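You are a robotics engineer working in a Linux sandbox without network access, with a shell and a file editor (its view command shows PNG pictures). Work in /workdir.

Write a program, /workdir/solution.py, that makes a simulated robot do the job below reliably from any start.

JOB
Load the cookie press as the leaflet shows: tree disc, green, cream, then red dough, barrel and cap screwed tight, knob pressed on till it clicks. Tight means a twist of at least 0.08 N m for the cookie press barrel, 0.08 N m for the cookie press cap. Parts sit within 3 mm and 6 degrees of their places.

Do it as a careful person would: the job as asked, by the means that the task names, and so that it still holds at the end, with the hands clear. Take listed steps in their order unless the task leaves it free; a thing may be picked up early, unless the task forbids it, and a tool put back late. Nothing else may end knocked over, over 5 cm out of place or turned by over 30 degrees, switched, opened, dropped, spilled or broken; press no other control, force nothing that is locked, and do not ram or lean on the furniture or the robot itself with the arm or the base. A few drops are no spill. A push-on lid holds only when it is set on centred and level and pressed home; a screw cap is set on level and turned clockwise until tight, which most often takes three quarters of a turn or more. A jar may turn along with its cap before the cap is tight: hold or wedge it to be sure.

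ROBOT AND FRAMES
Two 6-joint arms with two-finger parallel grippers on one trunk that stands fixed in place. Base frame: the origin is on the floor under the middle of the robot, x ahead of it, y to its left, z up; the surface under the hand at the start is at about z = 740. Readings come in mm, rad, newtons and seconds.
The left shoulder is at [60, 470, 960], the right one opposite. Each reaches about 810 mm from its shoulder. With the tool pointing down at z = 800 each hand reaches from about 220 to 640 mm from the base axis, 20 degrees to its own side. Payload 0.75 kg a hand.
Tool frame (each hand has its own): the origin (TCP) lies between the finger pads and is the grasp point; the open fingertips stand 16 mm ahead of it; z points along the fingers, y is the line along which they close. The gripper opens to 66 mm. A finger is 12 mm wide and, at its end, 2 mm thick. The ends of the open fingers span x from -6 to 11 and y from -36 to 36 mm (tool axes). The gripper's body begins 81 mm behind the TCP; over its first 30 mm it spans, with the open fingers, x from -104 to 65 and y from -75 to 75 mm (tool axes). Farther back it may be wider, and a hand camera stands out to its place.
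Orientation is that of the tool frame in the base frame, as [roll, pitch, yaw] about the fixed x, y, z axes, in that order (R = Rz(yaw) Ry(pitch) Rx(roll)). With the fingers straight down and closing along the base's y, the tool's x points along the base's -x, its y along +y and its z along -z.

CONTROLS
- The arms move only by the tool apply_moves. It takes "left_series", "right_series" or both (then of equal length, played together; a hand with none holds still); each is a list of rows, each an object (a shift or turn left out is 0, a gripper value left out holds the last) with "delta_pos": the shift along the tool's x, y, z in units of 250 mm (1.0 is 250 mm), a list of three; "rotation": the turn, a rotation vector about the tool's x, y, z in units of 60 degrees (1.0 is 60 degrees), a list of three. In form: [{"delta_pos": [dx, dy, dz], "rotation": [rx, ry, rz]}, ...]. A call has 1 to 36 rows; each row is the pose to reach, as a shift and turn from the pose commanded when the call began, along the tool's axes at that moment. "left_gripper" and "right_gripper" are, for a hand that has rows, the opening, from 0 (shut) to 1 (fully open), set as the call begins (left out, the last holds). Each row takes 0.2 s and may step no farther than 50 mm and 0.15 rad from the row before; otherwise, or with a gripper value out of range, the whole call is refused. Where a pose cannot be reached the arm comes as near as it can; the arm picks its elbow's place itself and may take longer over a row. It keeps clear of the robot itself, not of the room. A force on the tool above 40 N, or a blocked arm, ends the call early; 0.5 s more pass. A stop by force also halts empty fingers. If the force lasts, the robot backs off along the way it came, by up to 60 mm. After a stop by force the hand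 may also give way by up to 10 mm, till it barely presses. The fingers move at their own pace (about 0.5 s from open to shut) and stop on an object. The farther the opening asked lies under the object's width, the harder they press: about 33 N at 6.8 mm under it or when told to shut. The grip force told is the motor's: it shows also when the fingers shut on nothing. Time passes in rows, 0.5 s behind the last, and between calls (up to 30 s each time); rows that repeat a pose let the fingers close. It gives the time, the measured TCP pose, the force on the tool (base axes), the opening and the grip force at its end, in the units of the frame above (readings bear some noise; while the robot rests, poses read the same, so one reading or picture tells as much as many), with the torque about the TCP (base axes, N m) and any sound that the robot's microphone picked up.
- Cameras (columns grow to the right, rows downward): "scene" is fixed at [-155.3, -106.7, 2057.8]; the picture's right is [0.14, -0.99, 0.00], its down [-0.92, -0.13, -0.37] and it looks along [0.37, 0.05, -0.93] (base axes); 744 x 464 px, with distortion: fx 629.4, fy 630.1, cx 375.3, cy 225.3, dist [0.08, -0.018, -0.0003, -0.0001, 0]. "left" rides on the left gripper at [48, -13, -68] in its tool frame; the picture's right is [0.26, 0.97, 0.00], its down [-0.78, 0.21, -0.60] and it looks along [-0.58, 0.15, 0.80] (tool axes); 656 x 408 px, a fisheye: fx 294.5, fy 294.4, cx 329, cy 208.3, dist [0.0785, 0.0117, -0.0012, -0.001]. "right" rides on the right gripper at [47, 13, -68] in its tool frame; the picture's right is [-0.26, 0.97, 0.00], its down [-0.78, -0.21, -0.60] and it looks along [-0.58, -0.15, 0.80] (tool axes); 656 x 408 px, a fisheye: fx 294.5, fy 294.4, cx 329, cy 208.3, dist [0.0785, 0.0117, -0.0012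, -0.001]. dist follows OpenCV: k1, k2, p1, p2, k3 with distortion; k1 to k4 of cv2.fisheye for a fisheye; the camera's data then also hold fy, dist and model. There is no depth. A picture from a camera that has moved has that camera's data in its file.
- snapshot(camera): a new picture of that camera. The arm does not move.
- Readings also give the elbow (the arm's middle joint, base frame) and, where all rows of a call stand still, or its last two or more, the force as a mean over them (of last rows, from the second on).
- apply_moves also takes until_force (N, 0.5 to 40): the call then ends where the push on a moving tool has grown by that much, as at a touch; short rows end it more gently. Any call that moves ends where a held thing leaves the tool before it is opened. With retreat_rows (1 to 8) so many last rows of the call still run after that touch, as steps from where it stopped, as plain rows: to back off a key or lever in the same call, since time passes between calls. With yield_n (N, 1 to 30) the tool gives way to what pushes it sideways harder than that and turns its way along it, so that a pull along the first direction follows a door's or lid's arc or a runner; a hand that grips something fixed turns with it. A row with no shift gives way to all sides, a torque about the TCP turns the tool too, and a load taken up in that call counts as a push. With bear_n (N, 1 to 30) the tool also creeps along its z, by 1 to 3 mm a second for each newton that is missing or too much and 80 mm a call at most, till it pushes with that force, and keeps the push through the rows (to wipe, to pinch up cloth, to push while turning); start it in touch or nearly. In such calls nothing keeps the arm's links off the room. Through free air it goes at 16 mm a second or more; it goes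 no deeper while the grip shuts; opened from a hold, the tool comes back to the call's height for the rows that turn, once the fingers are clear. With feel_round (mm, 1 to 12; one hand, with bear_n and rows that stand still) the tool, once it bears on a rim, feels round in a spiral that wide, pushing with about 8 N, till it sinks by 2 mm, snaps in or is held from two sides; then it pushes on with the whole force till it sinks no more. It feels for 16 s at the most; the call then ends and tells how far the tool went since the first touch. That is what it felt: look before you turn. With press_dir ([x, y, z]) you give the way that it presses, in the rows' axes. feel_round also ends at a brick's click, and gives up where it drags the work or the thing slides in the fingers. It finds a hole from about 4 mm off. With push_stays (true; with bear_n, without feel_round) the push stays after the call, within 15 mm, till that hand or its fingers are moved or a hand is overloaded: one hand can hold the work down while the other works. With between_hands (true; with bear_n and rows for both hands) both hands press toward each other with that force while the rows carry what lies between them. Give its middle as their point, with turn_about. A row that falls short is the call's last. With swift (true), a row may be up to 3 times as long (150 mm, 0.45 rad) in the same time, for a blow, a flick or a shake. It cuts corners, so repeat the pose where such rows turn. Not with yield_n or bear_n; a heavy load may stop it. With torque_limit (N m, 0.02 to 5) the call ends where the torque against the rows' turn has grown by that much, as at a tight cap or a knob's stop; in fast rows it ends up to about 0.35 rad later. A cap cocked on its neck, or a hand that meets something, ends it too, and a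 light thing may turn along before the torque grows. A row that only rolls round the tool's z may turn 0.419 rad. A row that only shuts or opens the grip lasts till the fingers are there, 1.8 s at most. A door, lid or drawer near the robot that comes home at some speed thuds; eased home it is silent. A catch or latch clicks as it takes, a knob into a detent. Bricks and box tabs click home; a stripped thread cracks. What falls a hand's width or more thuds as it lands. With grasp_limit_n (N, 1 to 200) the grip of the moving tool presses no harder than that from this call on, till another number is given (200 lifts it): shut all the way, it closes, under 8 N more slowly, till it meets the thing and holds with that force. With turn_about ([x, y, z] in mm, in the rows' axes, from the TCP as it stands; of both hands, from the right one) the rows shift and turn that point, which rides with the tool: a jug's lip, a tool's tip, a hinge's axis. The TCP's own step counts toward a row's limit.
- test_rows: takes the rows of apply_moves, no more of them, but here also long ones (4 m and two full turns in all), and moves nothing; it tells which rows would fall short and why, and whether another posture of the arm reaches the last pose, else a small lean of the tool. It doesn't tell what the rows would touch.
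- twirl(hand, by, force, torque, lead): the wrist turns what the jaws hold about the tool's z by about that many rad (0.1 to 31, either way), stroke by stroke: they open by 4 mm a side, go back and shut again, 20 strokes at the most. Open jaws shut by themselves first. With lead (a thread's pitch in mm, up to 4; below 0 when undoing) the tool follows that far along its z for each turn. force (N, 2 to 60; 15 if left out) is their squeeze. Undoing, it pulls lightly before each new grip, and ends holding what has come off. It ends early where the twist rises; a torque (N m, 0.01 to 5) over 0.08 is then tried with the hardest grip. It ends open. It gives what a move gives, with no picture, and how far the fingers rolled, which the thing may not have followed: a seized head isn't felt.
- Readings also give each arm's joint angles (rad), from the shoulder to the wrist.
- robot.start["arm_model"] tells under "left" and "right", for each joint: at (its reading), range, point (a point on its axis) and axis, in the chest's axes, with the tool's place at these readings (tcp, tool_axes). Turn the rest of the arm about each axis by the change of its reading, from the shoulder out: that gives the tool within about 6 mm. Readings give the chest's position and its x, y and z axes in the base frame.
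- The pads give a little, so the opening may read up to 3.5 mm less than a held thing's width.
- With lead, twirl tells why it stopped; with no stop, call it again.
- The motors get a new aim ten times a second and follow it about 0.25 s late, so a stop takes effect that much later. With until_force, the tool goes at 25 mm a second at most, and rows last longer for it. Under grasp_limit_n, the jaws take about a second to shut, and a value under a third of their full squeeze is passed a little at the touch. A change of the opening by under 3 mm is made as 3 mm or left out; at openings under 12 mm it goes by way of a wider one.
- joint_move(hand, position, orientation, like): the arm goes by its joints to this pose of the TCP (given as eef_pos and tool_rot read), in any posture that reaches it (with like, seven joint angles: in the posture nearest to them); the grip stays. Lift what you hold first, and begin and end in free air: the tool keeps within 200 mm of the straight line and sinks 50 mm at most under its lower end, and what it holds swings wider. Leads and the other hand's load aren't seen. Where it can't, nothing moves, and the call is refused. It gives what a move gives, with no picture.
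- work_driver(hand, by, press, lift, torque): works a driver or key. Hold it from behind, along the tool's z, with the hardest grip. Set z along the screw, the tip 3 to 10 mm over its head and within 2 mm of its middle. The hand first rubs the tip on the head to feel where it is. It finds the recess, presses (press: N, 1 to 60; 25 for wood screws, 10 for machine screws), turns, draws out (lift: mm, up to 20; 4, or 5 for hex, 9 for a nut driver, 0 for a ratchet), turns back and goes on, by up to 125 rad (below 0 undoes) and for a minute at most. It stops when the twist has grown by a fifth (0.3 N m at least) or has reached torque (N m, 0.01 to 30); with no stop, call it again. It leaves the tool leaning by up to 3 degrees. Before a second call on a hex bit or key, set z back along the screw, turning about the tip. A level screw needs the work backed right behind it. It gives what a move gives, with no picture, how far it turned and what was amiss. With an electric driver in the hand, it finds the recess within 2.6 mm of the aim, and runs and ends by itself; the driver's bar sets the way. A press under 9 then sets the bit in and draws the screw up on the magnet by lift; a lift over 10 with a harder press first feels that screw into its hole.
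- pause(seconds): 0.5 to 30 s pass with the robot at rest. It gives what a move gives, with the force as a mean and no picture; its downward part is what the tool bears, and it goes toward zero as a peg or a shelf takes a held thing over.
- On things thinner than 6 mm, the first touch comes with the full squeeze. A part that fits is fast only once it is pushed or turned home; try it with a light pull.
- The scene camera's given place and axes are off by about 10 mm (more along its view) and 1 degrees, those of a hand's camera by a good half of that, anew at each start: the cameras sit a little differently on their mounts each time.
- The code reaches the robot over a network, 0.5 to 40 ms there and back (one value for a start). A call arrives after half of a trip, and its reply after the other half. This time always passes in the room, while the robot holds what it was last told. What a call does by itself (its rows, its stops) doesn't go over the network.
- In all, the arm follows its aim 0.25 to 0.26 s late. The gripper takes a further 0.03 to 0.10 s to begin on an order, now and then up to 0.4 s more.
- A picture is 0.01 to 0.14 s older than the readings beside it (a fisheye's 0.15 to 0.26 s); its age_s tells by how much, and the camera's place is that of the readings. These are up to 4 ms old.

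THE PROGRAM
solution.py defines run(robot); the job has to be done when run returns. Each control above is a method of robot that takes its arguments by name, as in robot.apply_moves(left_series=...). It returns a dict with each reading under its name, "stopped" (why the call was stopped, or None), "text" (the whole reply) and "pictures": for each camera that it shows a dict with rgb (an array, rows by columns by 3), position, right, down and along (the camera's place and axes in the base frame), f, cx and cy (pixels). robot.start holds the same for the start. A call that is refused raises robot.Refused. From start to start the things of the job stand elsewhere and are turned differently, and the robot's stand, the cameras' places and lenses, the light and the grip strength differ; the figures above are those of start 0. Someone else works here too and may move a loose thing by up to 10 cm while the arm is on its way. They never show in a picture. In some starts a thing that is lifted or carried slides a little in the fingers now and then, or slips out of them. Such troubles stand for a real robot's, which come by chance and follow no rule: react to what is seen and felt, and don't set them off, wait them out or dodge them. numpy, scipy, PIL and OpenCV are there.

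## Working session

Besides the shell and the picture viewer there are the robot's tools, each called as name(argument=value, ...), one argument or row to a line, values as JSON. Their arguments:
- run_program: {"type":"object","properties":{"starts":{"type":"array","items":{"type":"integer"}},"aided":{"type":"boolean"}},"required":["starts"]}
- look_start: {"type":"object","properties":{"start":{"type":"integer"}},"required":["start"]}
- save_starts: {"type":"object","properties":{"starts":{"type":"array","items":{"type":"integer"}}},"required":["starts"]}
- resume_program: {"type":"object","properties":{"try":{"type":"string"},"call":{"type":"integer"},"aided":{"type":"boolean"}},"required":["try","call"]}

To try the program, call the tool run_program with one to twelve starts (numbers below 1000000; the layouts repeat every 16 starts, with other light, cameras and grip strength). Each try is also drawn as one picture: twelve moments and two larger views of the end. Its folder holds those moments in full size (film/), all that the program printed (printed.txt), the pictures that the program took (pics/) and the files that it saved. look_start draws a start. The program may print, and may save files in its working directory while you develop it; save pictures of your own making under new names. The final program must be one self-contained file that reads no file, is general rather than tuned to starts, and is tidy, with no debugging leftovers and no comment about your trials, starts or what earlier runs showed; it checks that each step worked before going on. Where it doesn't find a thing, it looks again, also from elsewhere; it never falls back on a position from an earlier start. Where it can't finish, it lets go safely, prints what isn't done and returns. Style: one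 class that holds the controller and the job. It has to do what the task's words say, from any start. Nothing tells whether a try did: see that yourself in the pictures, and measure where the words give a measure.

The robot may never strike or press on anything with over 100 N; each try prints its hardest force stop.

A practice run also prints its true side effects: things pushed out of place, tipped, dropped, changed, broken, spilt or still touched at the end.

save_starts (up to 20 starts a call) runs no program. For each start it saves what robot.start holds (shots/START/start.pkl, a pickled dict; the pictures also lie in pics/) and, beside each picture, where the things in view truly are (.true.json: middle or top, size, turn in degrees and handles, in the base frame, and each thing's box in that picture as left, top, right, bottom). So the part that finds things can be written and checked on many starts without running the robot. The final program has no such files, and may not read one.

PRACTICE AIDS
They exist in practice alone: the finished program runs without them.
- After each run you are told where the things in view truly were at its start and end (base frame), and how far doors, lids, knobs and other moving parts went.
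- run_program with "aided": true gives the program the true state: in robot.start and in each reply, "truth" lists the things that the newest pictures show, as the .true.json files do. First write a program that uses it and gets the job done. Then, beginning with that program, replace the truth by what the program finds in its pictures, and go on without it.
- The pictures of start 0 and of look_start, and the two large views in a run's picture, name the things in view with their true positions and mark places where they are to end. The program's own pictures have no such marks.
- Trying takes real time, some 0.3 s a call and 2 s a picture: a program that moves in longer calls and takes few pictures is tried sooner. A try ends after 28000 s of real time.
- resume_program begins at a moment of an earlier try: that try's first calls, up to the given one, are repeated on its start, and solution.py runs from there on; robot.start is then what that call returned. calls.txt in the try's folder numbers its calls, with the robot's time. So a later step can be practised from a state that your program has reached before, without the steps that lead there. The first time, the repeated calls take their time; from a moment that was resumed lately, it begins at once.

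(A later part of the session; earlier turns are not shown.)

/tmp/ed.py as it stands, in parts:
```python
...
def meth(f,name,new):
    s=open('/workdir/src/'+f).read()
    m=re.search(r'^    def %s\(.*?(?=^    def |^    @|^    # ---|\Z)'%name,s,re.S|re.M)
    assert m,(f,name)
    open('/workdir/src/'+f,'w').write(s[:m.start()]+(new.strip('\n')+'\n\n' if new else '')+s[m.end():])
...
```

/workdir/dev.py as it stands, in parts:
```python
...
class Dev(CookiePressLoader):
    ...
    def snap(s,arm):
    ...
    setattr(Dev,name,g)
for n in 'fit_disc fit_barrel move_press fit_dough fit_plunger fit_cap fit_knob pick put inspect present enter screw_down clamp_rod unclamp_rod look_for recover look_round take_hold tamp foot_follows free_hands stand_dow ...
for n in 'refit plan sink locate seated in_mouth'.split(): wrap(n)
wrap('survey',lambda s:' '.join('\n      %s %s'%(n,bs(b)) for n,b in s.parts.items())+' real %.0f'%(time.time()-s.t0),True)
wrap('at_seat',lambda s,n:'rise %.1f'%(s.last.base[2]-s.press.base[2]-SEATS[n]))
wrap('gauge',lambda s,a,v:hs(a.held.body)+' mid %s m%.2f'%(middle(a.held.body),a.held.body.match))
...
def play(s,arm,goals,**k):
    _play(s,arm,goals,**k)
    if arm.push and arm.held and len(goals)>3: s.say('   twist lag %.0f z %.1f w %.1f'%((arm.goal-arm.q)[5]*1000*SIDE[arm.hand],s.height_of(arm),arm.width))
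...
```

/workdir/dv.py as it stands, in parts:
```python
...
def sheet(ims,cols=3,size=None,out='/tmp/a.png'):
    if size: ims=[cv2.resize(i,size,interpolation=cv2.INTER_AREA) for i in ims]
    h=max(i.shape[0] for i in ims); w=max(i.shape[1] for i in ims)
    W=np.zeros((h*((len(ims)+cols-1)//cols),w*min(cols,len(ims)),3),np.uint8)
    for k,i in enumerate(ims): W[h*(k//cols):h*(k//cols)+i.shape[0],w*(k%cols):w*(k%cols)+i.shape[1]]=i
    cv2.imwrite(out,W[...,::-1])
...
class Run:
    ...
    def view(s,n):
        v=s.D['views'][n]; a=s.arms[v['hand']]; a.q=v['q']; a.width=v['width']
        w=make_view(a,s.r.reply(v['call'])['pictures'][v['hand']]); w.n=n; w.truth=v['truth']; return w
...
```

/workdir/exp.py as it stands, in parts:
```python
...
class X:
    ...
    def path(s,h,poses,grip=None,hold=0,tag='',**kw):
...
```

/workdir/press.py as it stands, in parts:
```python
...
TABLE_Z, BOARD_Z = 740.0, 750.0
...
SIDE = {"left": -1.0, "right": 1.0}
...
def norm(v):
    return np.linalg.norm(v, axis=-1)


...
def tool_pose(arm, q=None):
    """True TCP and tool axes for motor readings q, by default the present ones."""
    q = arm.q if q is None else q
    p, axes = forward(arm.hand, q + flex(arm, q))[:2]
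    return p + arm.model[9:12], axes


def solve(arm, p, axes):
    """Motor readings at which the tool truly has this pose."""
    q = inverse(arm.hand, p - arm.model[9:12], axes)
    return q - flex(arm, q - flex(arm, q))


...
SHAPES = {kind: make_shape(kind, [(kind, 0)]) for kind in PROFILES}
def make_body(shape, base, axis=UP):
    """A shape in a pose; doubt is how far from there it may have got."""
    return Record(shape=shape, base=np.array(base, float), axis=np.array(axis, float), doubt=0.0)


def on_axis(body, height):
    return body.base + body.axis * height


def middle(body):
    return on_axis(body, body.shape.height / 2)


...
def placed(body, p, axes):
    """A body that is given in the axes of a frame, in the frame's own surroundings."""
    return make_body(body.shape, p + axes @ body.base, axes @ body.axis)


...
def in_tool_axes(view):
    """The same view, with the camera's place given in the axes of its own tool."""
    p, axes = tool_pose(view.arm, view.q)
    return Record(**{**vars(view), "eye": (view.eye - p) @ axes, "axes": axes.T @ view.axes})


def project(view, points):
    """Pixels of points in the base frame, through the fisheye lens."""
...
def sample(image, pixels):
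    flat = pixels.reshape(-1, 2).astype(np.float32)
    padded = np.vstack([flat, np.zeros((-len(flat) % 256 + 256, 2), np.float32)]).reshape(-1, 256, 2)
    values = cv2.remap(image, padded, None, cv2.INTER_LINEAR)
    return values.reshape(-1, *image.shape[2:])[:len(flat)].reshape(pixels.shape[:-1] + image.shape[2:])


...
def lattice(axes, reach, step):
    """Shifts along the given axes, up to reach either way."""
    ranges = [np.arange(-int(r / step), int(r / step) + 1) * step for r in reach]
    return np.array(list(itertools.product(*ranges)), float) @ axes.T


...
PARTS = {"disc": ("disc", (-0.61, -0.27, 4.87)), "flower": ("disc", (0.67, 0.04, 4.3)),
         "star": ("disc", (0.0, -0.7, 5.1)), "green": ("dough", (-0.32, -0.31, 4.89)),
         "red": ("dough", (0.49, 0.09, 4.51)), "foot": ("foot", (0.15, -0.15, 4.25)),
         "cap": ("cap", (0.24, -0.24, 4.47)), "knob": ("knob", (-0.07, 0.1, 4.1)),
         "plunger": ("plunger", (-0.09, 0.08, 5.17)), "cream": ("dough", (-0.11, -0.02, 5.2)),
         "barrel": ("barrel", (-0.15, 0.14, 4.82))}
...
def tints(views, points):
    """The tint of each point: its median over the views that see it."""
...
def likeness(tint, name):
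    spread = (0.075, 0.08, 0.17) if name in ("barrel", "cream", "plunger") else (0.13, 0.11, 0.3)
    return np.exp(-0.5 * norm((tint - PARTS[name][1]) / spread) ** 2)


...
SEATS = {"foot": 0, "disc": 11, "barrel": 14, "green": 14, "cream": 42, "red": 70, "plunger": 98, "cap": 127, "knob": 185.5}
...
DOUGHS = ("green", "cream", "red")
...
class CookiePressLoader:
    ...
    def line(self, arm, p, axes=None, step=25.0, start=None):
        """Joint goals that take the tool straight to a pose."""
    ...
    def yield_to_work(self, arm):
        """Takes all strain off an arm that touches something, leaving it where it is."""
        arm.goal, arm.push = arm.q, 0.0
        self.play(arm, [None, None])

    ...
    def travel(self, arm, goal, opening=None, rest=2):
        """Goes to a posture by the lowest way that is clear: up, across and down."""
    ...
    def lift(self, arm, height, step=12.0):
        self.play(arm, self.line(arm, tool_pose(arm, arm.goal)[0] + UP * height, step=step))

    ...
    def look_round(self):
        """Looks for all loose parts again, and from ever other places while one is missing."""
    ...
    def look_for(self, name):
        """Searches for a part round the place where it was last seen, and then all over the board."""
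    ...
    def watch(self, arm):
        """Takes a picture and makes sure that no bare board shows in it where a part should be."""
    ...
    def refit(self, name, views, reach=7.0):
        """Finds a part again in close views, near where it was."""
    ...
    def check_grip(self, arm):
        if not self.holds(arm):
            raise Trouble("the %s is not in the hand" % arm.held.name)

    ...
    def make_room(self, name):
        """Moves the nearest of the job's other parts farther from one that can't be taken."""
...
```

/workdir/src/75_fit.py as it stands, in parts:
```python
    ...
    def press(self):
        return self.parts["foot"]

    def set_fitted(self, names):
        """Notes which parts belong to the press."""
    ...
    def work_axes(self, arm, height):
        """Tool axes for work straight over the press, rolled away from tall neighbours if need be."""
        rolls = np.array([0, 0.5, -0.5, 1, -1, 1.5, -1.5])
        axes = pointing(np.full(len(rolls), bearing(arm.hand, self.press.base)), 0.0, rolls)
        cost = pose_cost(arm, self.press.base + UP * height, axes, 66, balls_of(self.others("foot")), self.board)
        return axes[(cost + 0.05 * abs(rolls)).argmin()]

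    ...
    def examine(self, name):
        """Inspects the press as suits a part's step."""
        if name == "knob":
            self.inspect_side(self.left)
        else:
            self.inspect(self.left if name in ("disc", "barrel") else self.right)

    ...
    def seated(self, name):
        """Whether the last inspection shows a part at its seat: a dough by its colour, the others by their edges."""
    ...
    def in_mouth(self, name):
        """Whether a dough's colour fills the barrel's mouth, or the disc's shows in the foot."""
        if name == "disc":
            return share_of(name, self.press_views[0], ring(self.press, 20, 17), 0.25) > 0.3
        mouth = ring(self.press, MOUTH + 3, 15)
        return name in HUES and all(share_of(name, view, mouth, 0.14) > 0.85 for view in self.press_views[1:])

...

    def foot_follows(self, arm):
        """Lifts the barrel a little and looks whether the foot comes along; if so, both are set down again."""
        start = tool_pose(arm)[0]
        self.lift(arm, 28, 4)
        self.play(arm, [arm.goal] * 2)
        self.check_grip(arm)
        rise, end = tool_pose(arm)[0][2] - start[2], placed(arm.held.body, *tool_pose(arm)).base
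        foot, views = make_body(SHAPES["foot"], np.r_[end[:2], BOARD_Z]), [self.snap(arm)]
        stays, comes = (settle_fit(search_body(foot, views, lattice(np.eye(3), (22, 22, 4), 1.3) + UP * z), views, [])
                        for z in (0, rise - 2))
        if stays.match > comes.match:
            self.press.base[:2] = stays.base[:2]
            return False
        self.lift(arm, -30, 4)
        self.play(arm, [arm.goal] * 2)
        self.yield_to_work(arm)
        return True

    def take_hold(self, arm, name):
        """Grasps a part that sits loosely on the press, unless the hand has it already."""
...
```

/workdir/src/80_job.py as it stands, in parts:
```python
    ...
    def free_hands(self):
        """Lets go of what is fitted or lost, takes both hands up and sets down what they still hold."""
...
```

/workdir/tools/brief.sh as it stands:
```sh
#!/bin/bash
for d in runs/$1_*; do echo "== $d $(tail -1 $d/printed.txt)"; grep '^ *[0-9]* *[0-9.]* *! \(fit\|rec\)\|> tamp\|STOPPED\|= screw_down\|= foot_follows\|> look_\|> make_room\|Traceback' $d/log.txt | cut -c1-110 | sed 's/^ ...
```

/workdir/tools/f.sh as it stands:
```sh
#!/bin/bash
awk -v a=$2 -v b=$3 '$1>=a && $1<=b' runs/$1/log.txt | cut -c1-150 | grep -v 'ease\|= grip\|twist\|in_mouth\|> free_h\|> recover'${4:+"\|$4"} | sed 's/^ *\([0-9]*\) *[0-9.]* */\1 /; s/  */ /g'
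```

View /workdir/runs/047_start96/film.png

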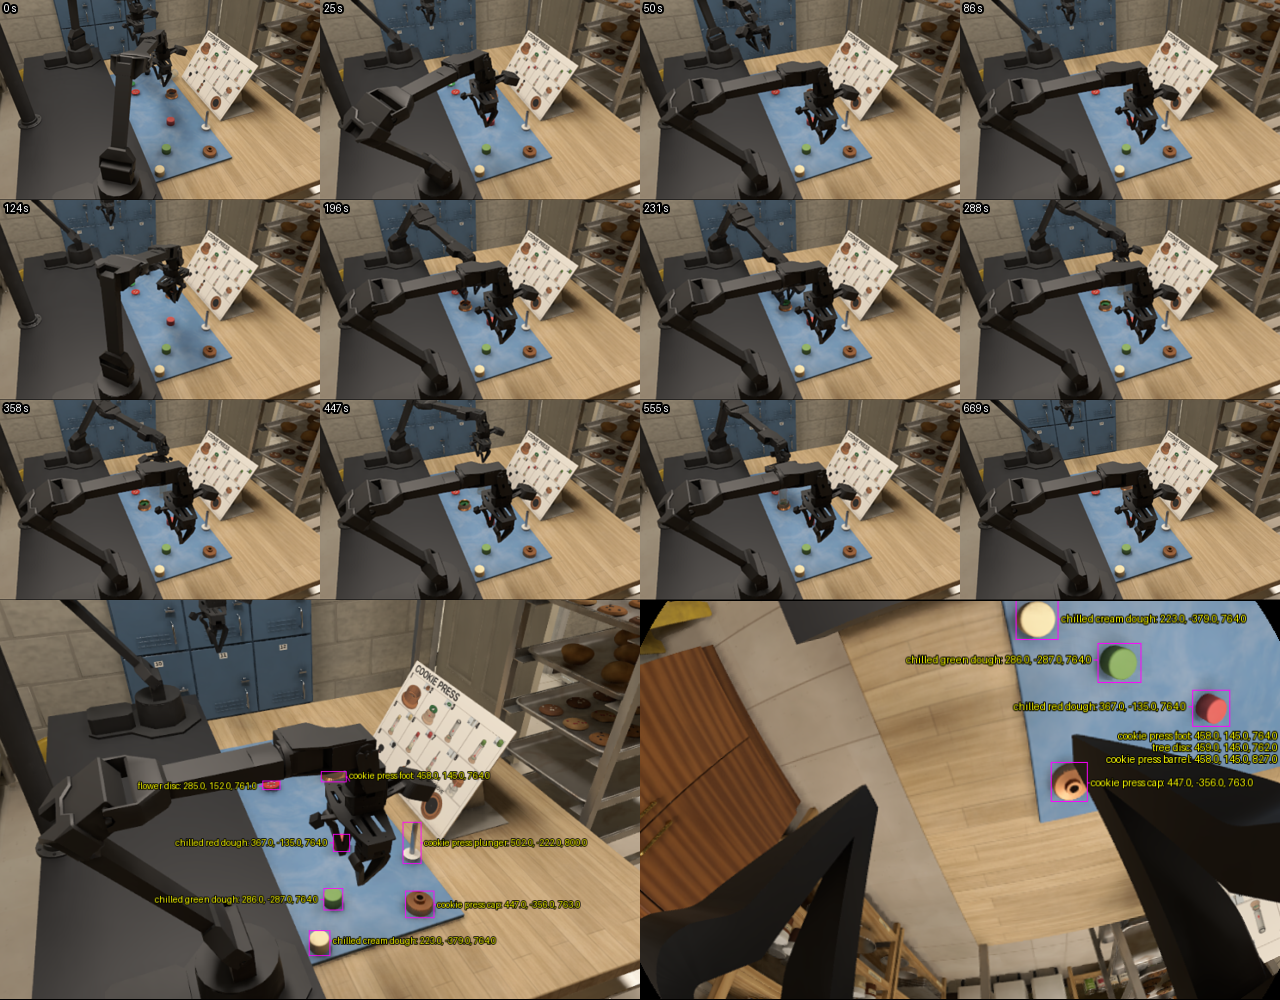

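```bash
cd /workdir; awk '{printf "%s:%s%s ", $1, int($2), ($4=="snapshot"?"S":$4=="joint_move"?"J":"")}' runs/047_start96/calls.txt | cut -d' ' -f60-; ls runs/047_start96/pics | tail -30 | tr '\n' ' '; tools/brief.sh 048
```

```text
60:129S 61:134 62:169 63:169S 64:171 65:171S 66:174 67:175 68:176 69:177 70:178 71:180 72:182 73:182S 74:185 75:186 76:187 77:188 78:189 79:195 80:195S 81:197 82:197S 83:198 84:198S 85:202 86:202S 87:205 88:205S 89:207 90:208 91:210 92:211 93:212 94:215 95:215S 96:218 97:218S 98:220 99:223 100:226 101:228 102:231 103:233 104:236 105:238 106:241 107:242 108:243 109:244 110:246 111:246S 112:247 113:247S 114:249 115:249S 116:256 117:256S 118:258 119:258S 120:261 121:261 122:263 123:264 124:265 125:270 126:272 127:272S 128:275 129:275 130:276 131:277 132:279 133:283 134:283S 135:286 136:286S 137:288 138:289 139:290 140:291 141:292 142:296 143:296S 144:299 145:299S 146:301 147:304 148:306 149:308 150:310 151:311 152:313 153:315 154:318 155:318 156:319 157:320 158:328 159:331 160:332 161:333 162:334 163:336 164:338 165:340 166:343 167:345 168:346 169:348 170:349 171:349S 172:353 173:355 174:355S 175:358 176:359 177:359 178:360 179:362 180:367 181:367S 182:368 183:368S 184:370 185:370S 186:377 187:383 188:383S 189:385 190:385S 191:388 192:388 193:390 194:391 195:392 196:399 197:401 198:401S 199:404 200:405 201:405 202:406 203:408 204:414 205:419 206:419S 207:421 208:422S 209:424 210:425 211:426 212:427 213:428 214:433 215:436 216:436S 217:438 218:439 219:440 220:441 221:442 222:446 223:446S 224:449 225:449S 226:451 227:452 228:453 229:454 230:455 231:459 232:459S 233:462 234:462S 235:465 236:467 237:469 238:472 239:474 240:475 241:477 242:479 243:481 244:483 245:484 246:485 247:486 248:493 249:496 250:497 251:498 252:500 253:502 254:504 255:506 256:508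 257:510 258:512 259:513 260:514 261:515 262:523 263:525 264:526 265:528 266:529 267:531 268:533 269:535 270:537 271:540 272:542 273:543 274:543 275:544 276:552 277:555 278:556 279:557 280:558 281:560 282:562 283:563 284:566 285:567 286:567S 287:576 288:578 289:578S 290:581 291:582 292:582 293:583 294:585 295:589 296:589S 297:591 298:594 299:594S 300:598 301:598S 302:603 303:603S 304:606 305:606S 306:611 307:611S 308:613 309:613S 310:614 311:614S 312:622 313:622S 314:624 315:631 316:632J 317:632J 318:634 319:638 320:639J 321:639J 322:642 323:645 324:646J 325:646J 326:648 327:652 328:653J 329:653J 330:655 331:659 332:660J 333:660J 334:663 335:668 336:669 
258_left.json 258_left.png 260_left.json 260_left.png 267_left.json 267_left.png 269_left.json 269_left.png 325_left.json 325_left.png 328_left.json 328_left.png 336_left.json 336_left.png 339_left.json 339_left.png 341_left.json 341_left.png 343_left.json 343_left.png 345_left.json 345_left.png 347_left.json 347_left.png 349_left.json 349_left.png 351_left.json 351_left.png 354_left.json 354_left.png == runs/048_start93 1178.6 real 1400
179 = screw_down  -> True|182 = foot_follows  -> False|293 = screw_down  -> True|299 = foot_follows  -> True|477 ! fit_cap cap Lost('the cap is not where it was')|478 > look_for cap|566 = screw_down  -> True|

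== runs/048_start96 1107.6 real 1301
65 ! fit_disc disc Lost('the foot is not where it was')|66 > look_for foot|74 ! fit_disc disc Blocked('there is no way to take the foot')|74 > look_round|117 > make_room foot|229 = screw_down  -> True|235 = foot_follows  -> True|394 (right hand): the held thing left the tool|396 ! fit_cap cap ('the cap has slipped from the hand')|399 > look_for cap|486 = screw_down  -> True|
```

```bash
cd /workdir; ls runs/047_start96/pics/*.png | tail -32 | xargs -n1 basename | tr '\n' ' '; cat runs/047_start96/pics/325_left.json; ./py - <<'E'
from dv import *
F=sorted(glob.glob('runs/047_start96/pics/*_left.png'))[-15:]
ims=[]
for f in F:
    im=cv2.imread(f)[...,::-1].copy(); cv2.putText(im,f[-12:-4],(5,25),0,.8,(255,255,0),2); ims.append(im)
sheet(ims,4,(440,274))
E
```

```text
144_left.png 153_left.png 160_left.png 162_left.png 170_left.png 172_left.png 201_left.png 204_left.png 212_left.png 214_left.png 216_left.png 220_right.png 222_right.png 231_right.png 239_left.png 242_left.png 250_left.png 258_left.png 260_left.png 267_left.png 269_left.png 325_left.png 328_left.png 336_left.png 339_left.png 341_left.png 343_left.png 345_left.png 347_left.png 349_left.png 351_left.png 354_left.png {"position": [246.0, 28.4, 979.7], "right": [-0.0694, 0.9968, 0.0402], "down": [0.8116, 0.0329, 0.5834], "along": [0.5802, 0.073, -0.8112], "f": 294.5, "cx": 329.0, "cy": 208.3, "fy": 294.4, "dist": [0.0785, 0.0117, -0.0012, -0.001], "model": "fisheye", "age_s": 0.216}
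```

View /tmp/a.png

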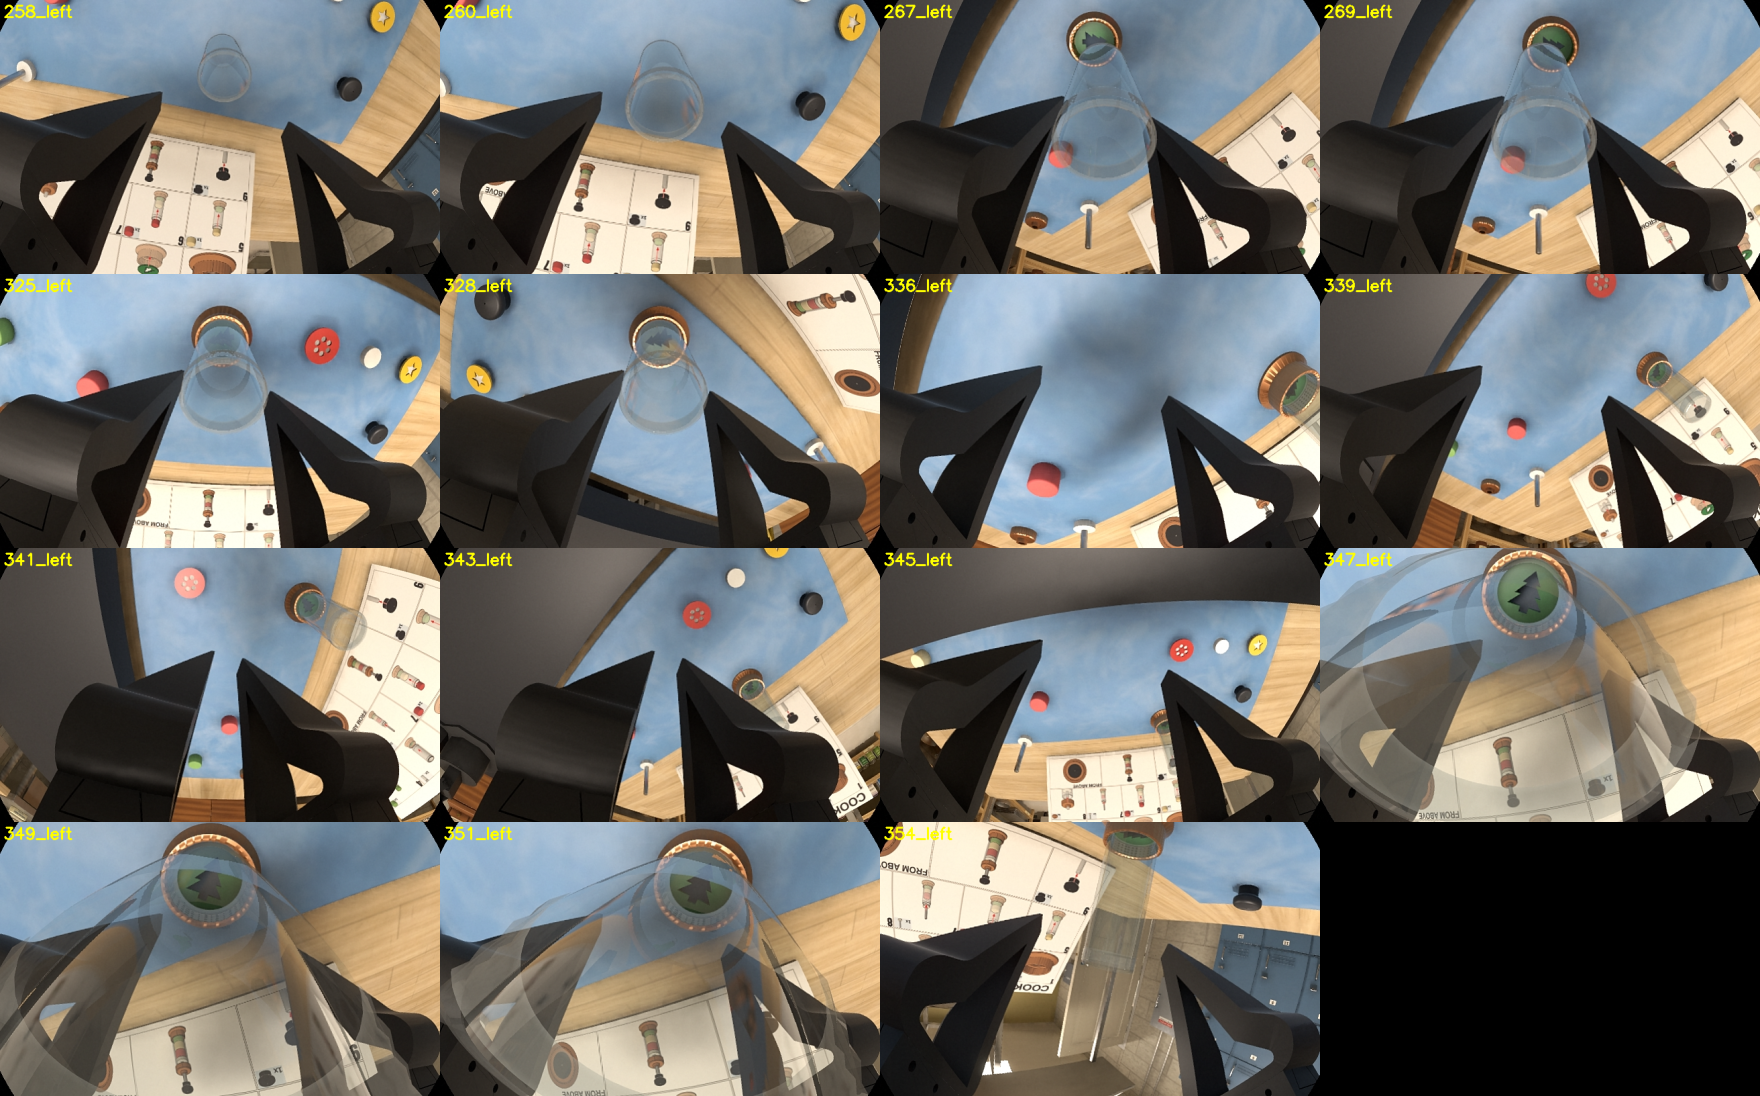

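```bash
cd /workdir; cat > /tmp/t30.py <<'E'
from dv import *
ims=[]
for d in sorted(glob.glob('runs/04[568]_start*')):
    try: R=Run(d)
    except Exception: continue
    F=[f for f in R.fits if 'genexpr' in f['who'] or 'foot_follows' in f['who']]
    for n in sorted({f['views'][0] for f in F}):
        v=R.view(n); t=in_tool_axes(v)
        pts=lattice(np.eye(3),(50,50,0),1.)+[1,0,128]
        T=tints([t],pts); L=likeness(T,'foot')>0.1; M=(T[:,0]>0.05)&(T[:,1]<-0.03)&(T[:,2]<4.8)
        rgb=sample(v.image,project(t,pts)).reshape(101,101,3).clip(0,255).astype(np.uint8)
        ims.append(np.vstack([rgb,np.repeat(L.reshape(101,101,1),3,2)*np.uint8(255),np.repeat(M.reshape(101,101,1),3,2)*np.uint8(255)])[:,::1])
print(len(ims)); sheet(ims,17)
E
./py /tmp/t30.py
```

```text
31
```

View /tmp/a.png

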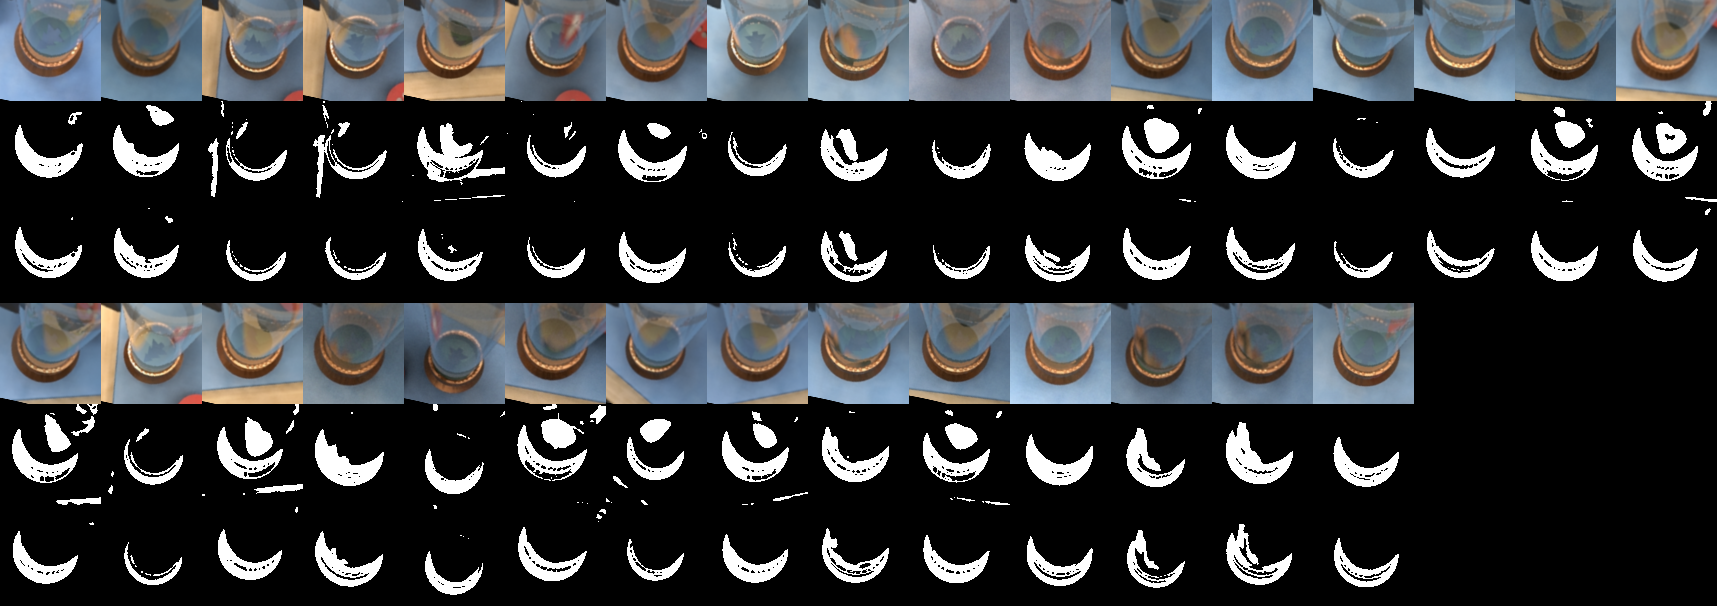

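```bash
cd /workdir; cat > /tmp/e3.py <<'E'
import sys; sys.path.insert(0,'/tmp'); from ed import *
meth('75_fit.py','foot_follows','''
    def foot_follows(self, arm):
        """Lifts the barrel and looks whether the foot keeps its place in the picture; if so, both are set down again."""
        self.press.base[:2] = placed(arm.held.body, *tool_pose(arm)).base[:2]
        points, brown = arm.held.body.base + lattice(np.eye(3), (45, 45, 0), 1.0), []
        for rise in (18, 36):
            self.lift(arm, rise, 4)
            self.play(arm, [arm.goal] * 3)
            self.check_grip(arm)
            red, blue, green = tints([in_tool_axes(self.snap(arm))], points).T
            brown.append((red > 0.05) & (blue < -0.03) & (green < 4.8))
        self.overlap = (brown[0] & brown[1]).sum(), brown[0].sum(), brown[1].sum()
        if (brown[0] & brown[1]).sum() < 0.6 * brown[0].sum() + 20:
            return False
        self.lift(arm, -56, 4)
        self.play(arm, [arm.goal] * 2)
        self.yield_to_work(arm)
        return True
''')
meth('75_fit.py','inspect','''
    def inspect(self, arm, height=0.0):
        """Measures the press with the empty hand from three places above it, above that height and above what leans on it."""
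        close = [body for body in self.parts.values() if norm((middle(body) - self.press.base)[:2]) < 60]
        height = max([height] + [on_axis(body, z)[2] - BOARD_Z for body in close for z in (0, body.shape.height)])
        axes, views = self.work_axes(arm, height), []
        for x, y, z in ((-26, -13 * SIDE[arm.hand], 52), (-8, 22, 42), (-8, -22, 42)):
            p = on_axis(self.press, height) + axes @ [x, y, -z]
            if views:
                self.play(arm, self.line(arm, p, axes) + [solve(arm, p, axes)] * 3)
            else:
                self.travel(arm, solve(arm, p, axes), 66)
            views.append(self.watch(arm))
        self.press_views = views
        if not any(self.in_mouth(name) for name in DOUGHS):
            self.parts["foot"] = make_body(self.press.shape, np.r_[self.press.base[:2], BOARD_Z])
            self.refit("foot", views, 14.0)
''')
sub('75_fit.py','''            self.inspect(self.left if name in ("disc", "barrel") else self.right)''','''            self.inspect(self.left if name in ("disc", "barrel") else self.right, SEATS[name] + SHAPES[PARTS[name][0]].height)''')
meth('80_job.py','recover','''
    def adopt(self, name):
        """Counts a part as fitted if it has come to sit in the press all the same."""
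        body = self.parts.get(name)
        near = not body or norm((middle(body) - self.press.base)[:2]) < 40
        if name not in self.fitted and near and not self.press.doubt and self.press.axis[2] > 0.99:
            self.examine(name)
            if self.seated(name) or self.in_mouth(name):
                self.set_fitted(self.fitted + [name])
        self.press_views = []

    def recover(self, trouble, name):
        """Frees the hands after a trouble in a part's step and finds out where everything is now."""
        if isinstance(trouble, Lost):
            self.parts[trouble.name].doubt = 100.0
        self.free_hands()
        self.adopt(name)
        doubtful = [part for part, body in self.parts.items() if body.doubt]
        if len(doubtful) == 1 and all(part in self.parts or part in self.fitted for part in SEATS):
            self.look_for(doubtful[0])
        else:
            self.look_round()
        self.adopt(name)
        if isinstance(trouble, Blocked):
            self.make_room(trouble.name)
''')
E
python3 /tmp/e3.py; python3 build.py; sed -i "s/ tamp foot_follows free_hands/ tamp free_hands/; s/^wrap('at_seat'/wrap('foot_follows',lambda s,a:str(getattr(s,'overlap','')),True)\nwrap('at_seat'/" dev.py; tools/f.sh 048_start96 60 125 | head -60
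```

```text
1838 lines
61 = locate {'disc': ('disc', (-0.61, -0.27, 4.87)), 'flower': ('disc', (0.67, 0.04, 4.3)), 'star': ('disc', (0.0, -0.7, 5.1)), 'green': (
61 = survey 
61 > fit_disc disc
61 = plan foot False -> hop(left g19 lean20 -> [299. 19.1 750. ] t0.0) 
61 > pick foot hop(left g19 lean20 -> [299. 19.1 750. ] t0.0)
63 = refit foot [v24] -> [460.9 62.4 749.9] t0.0 m0.70 
65 TRUTH foot [456. 67. 764.] -> [386. 119. 764.] tilt 0 (v25)
65 ! pick foot hop(left g19 lean20 -> [299. 19.1 750. ] t0.0) Lost('the foot is not where it was')
65 ! fit_disc disc Lost('the foot is not where it was')
66 > look_for foot
74 = locate [foot] [v26,v27,v28,v29] -> [] 
74 > fit_disc disc
74 ! plan foot False Blocked('there is no way to take the foot')
74 ! fit_disc disc Blocked('there is no way to take the foot')
74 > look_round 
117 = locate [disc,flower,star,green] [v30,v31,v32,v33] -> [] 
117 > make_room foot
117 = plan barrel False -> hop(left g51 lean80 -> [479.1 319. 750. ] t0.0) 
117 > pick barrel hop(left g51 lean80 -> [479.1 319. 750. ] t0.0)
120 = refit barrel [v48] -> [449.7 171.1 774.4] t91.4 m0.58 
122 = refit barrel [v49] 4.00 -> [450.4 171.2 777.3] t92.8 m0.53 
```

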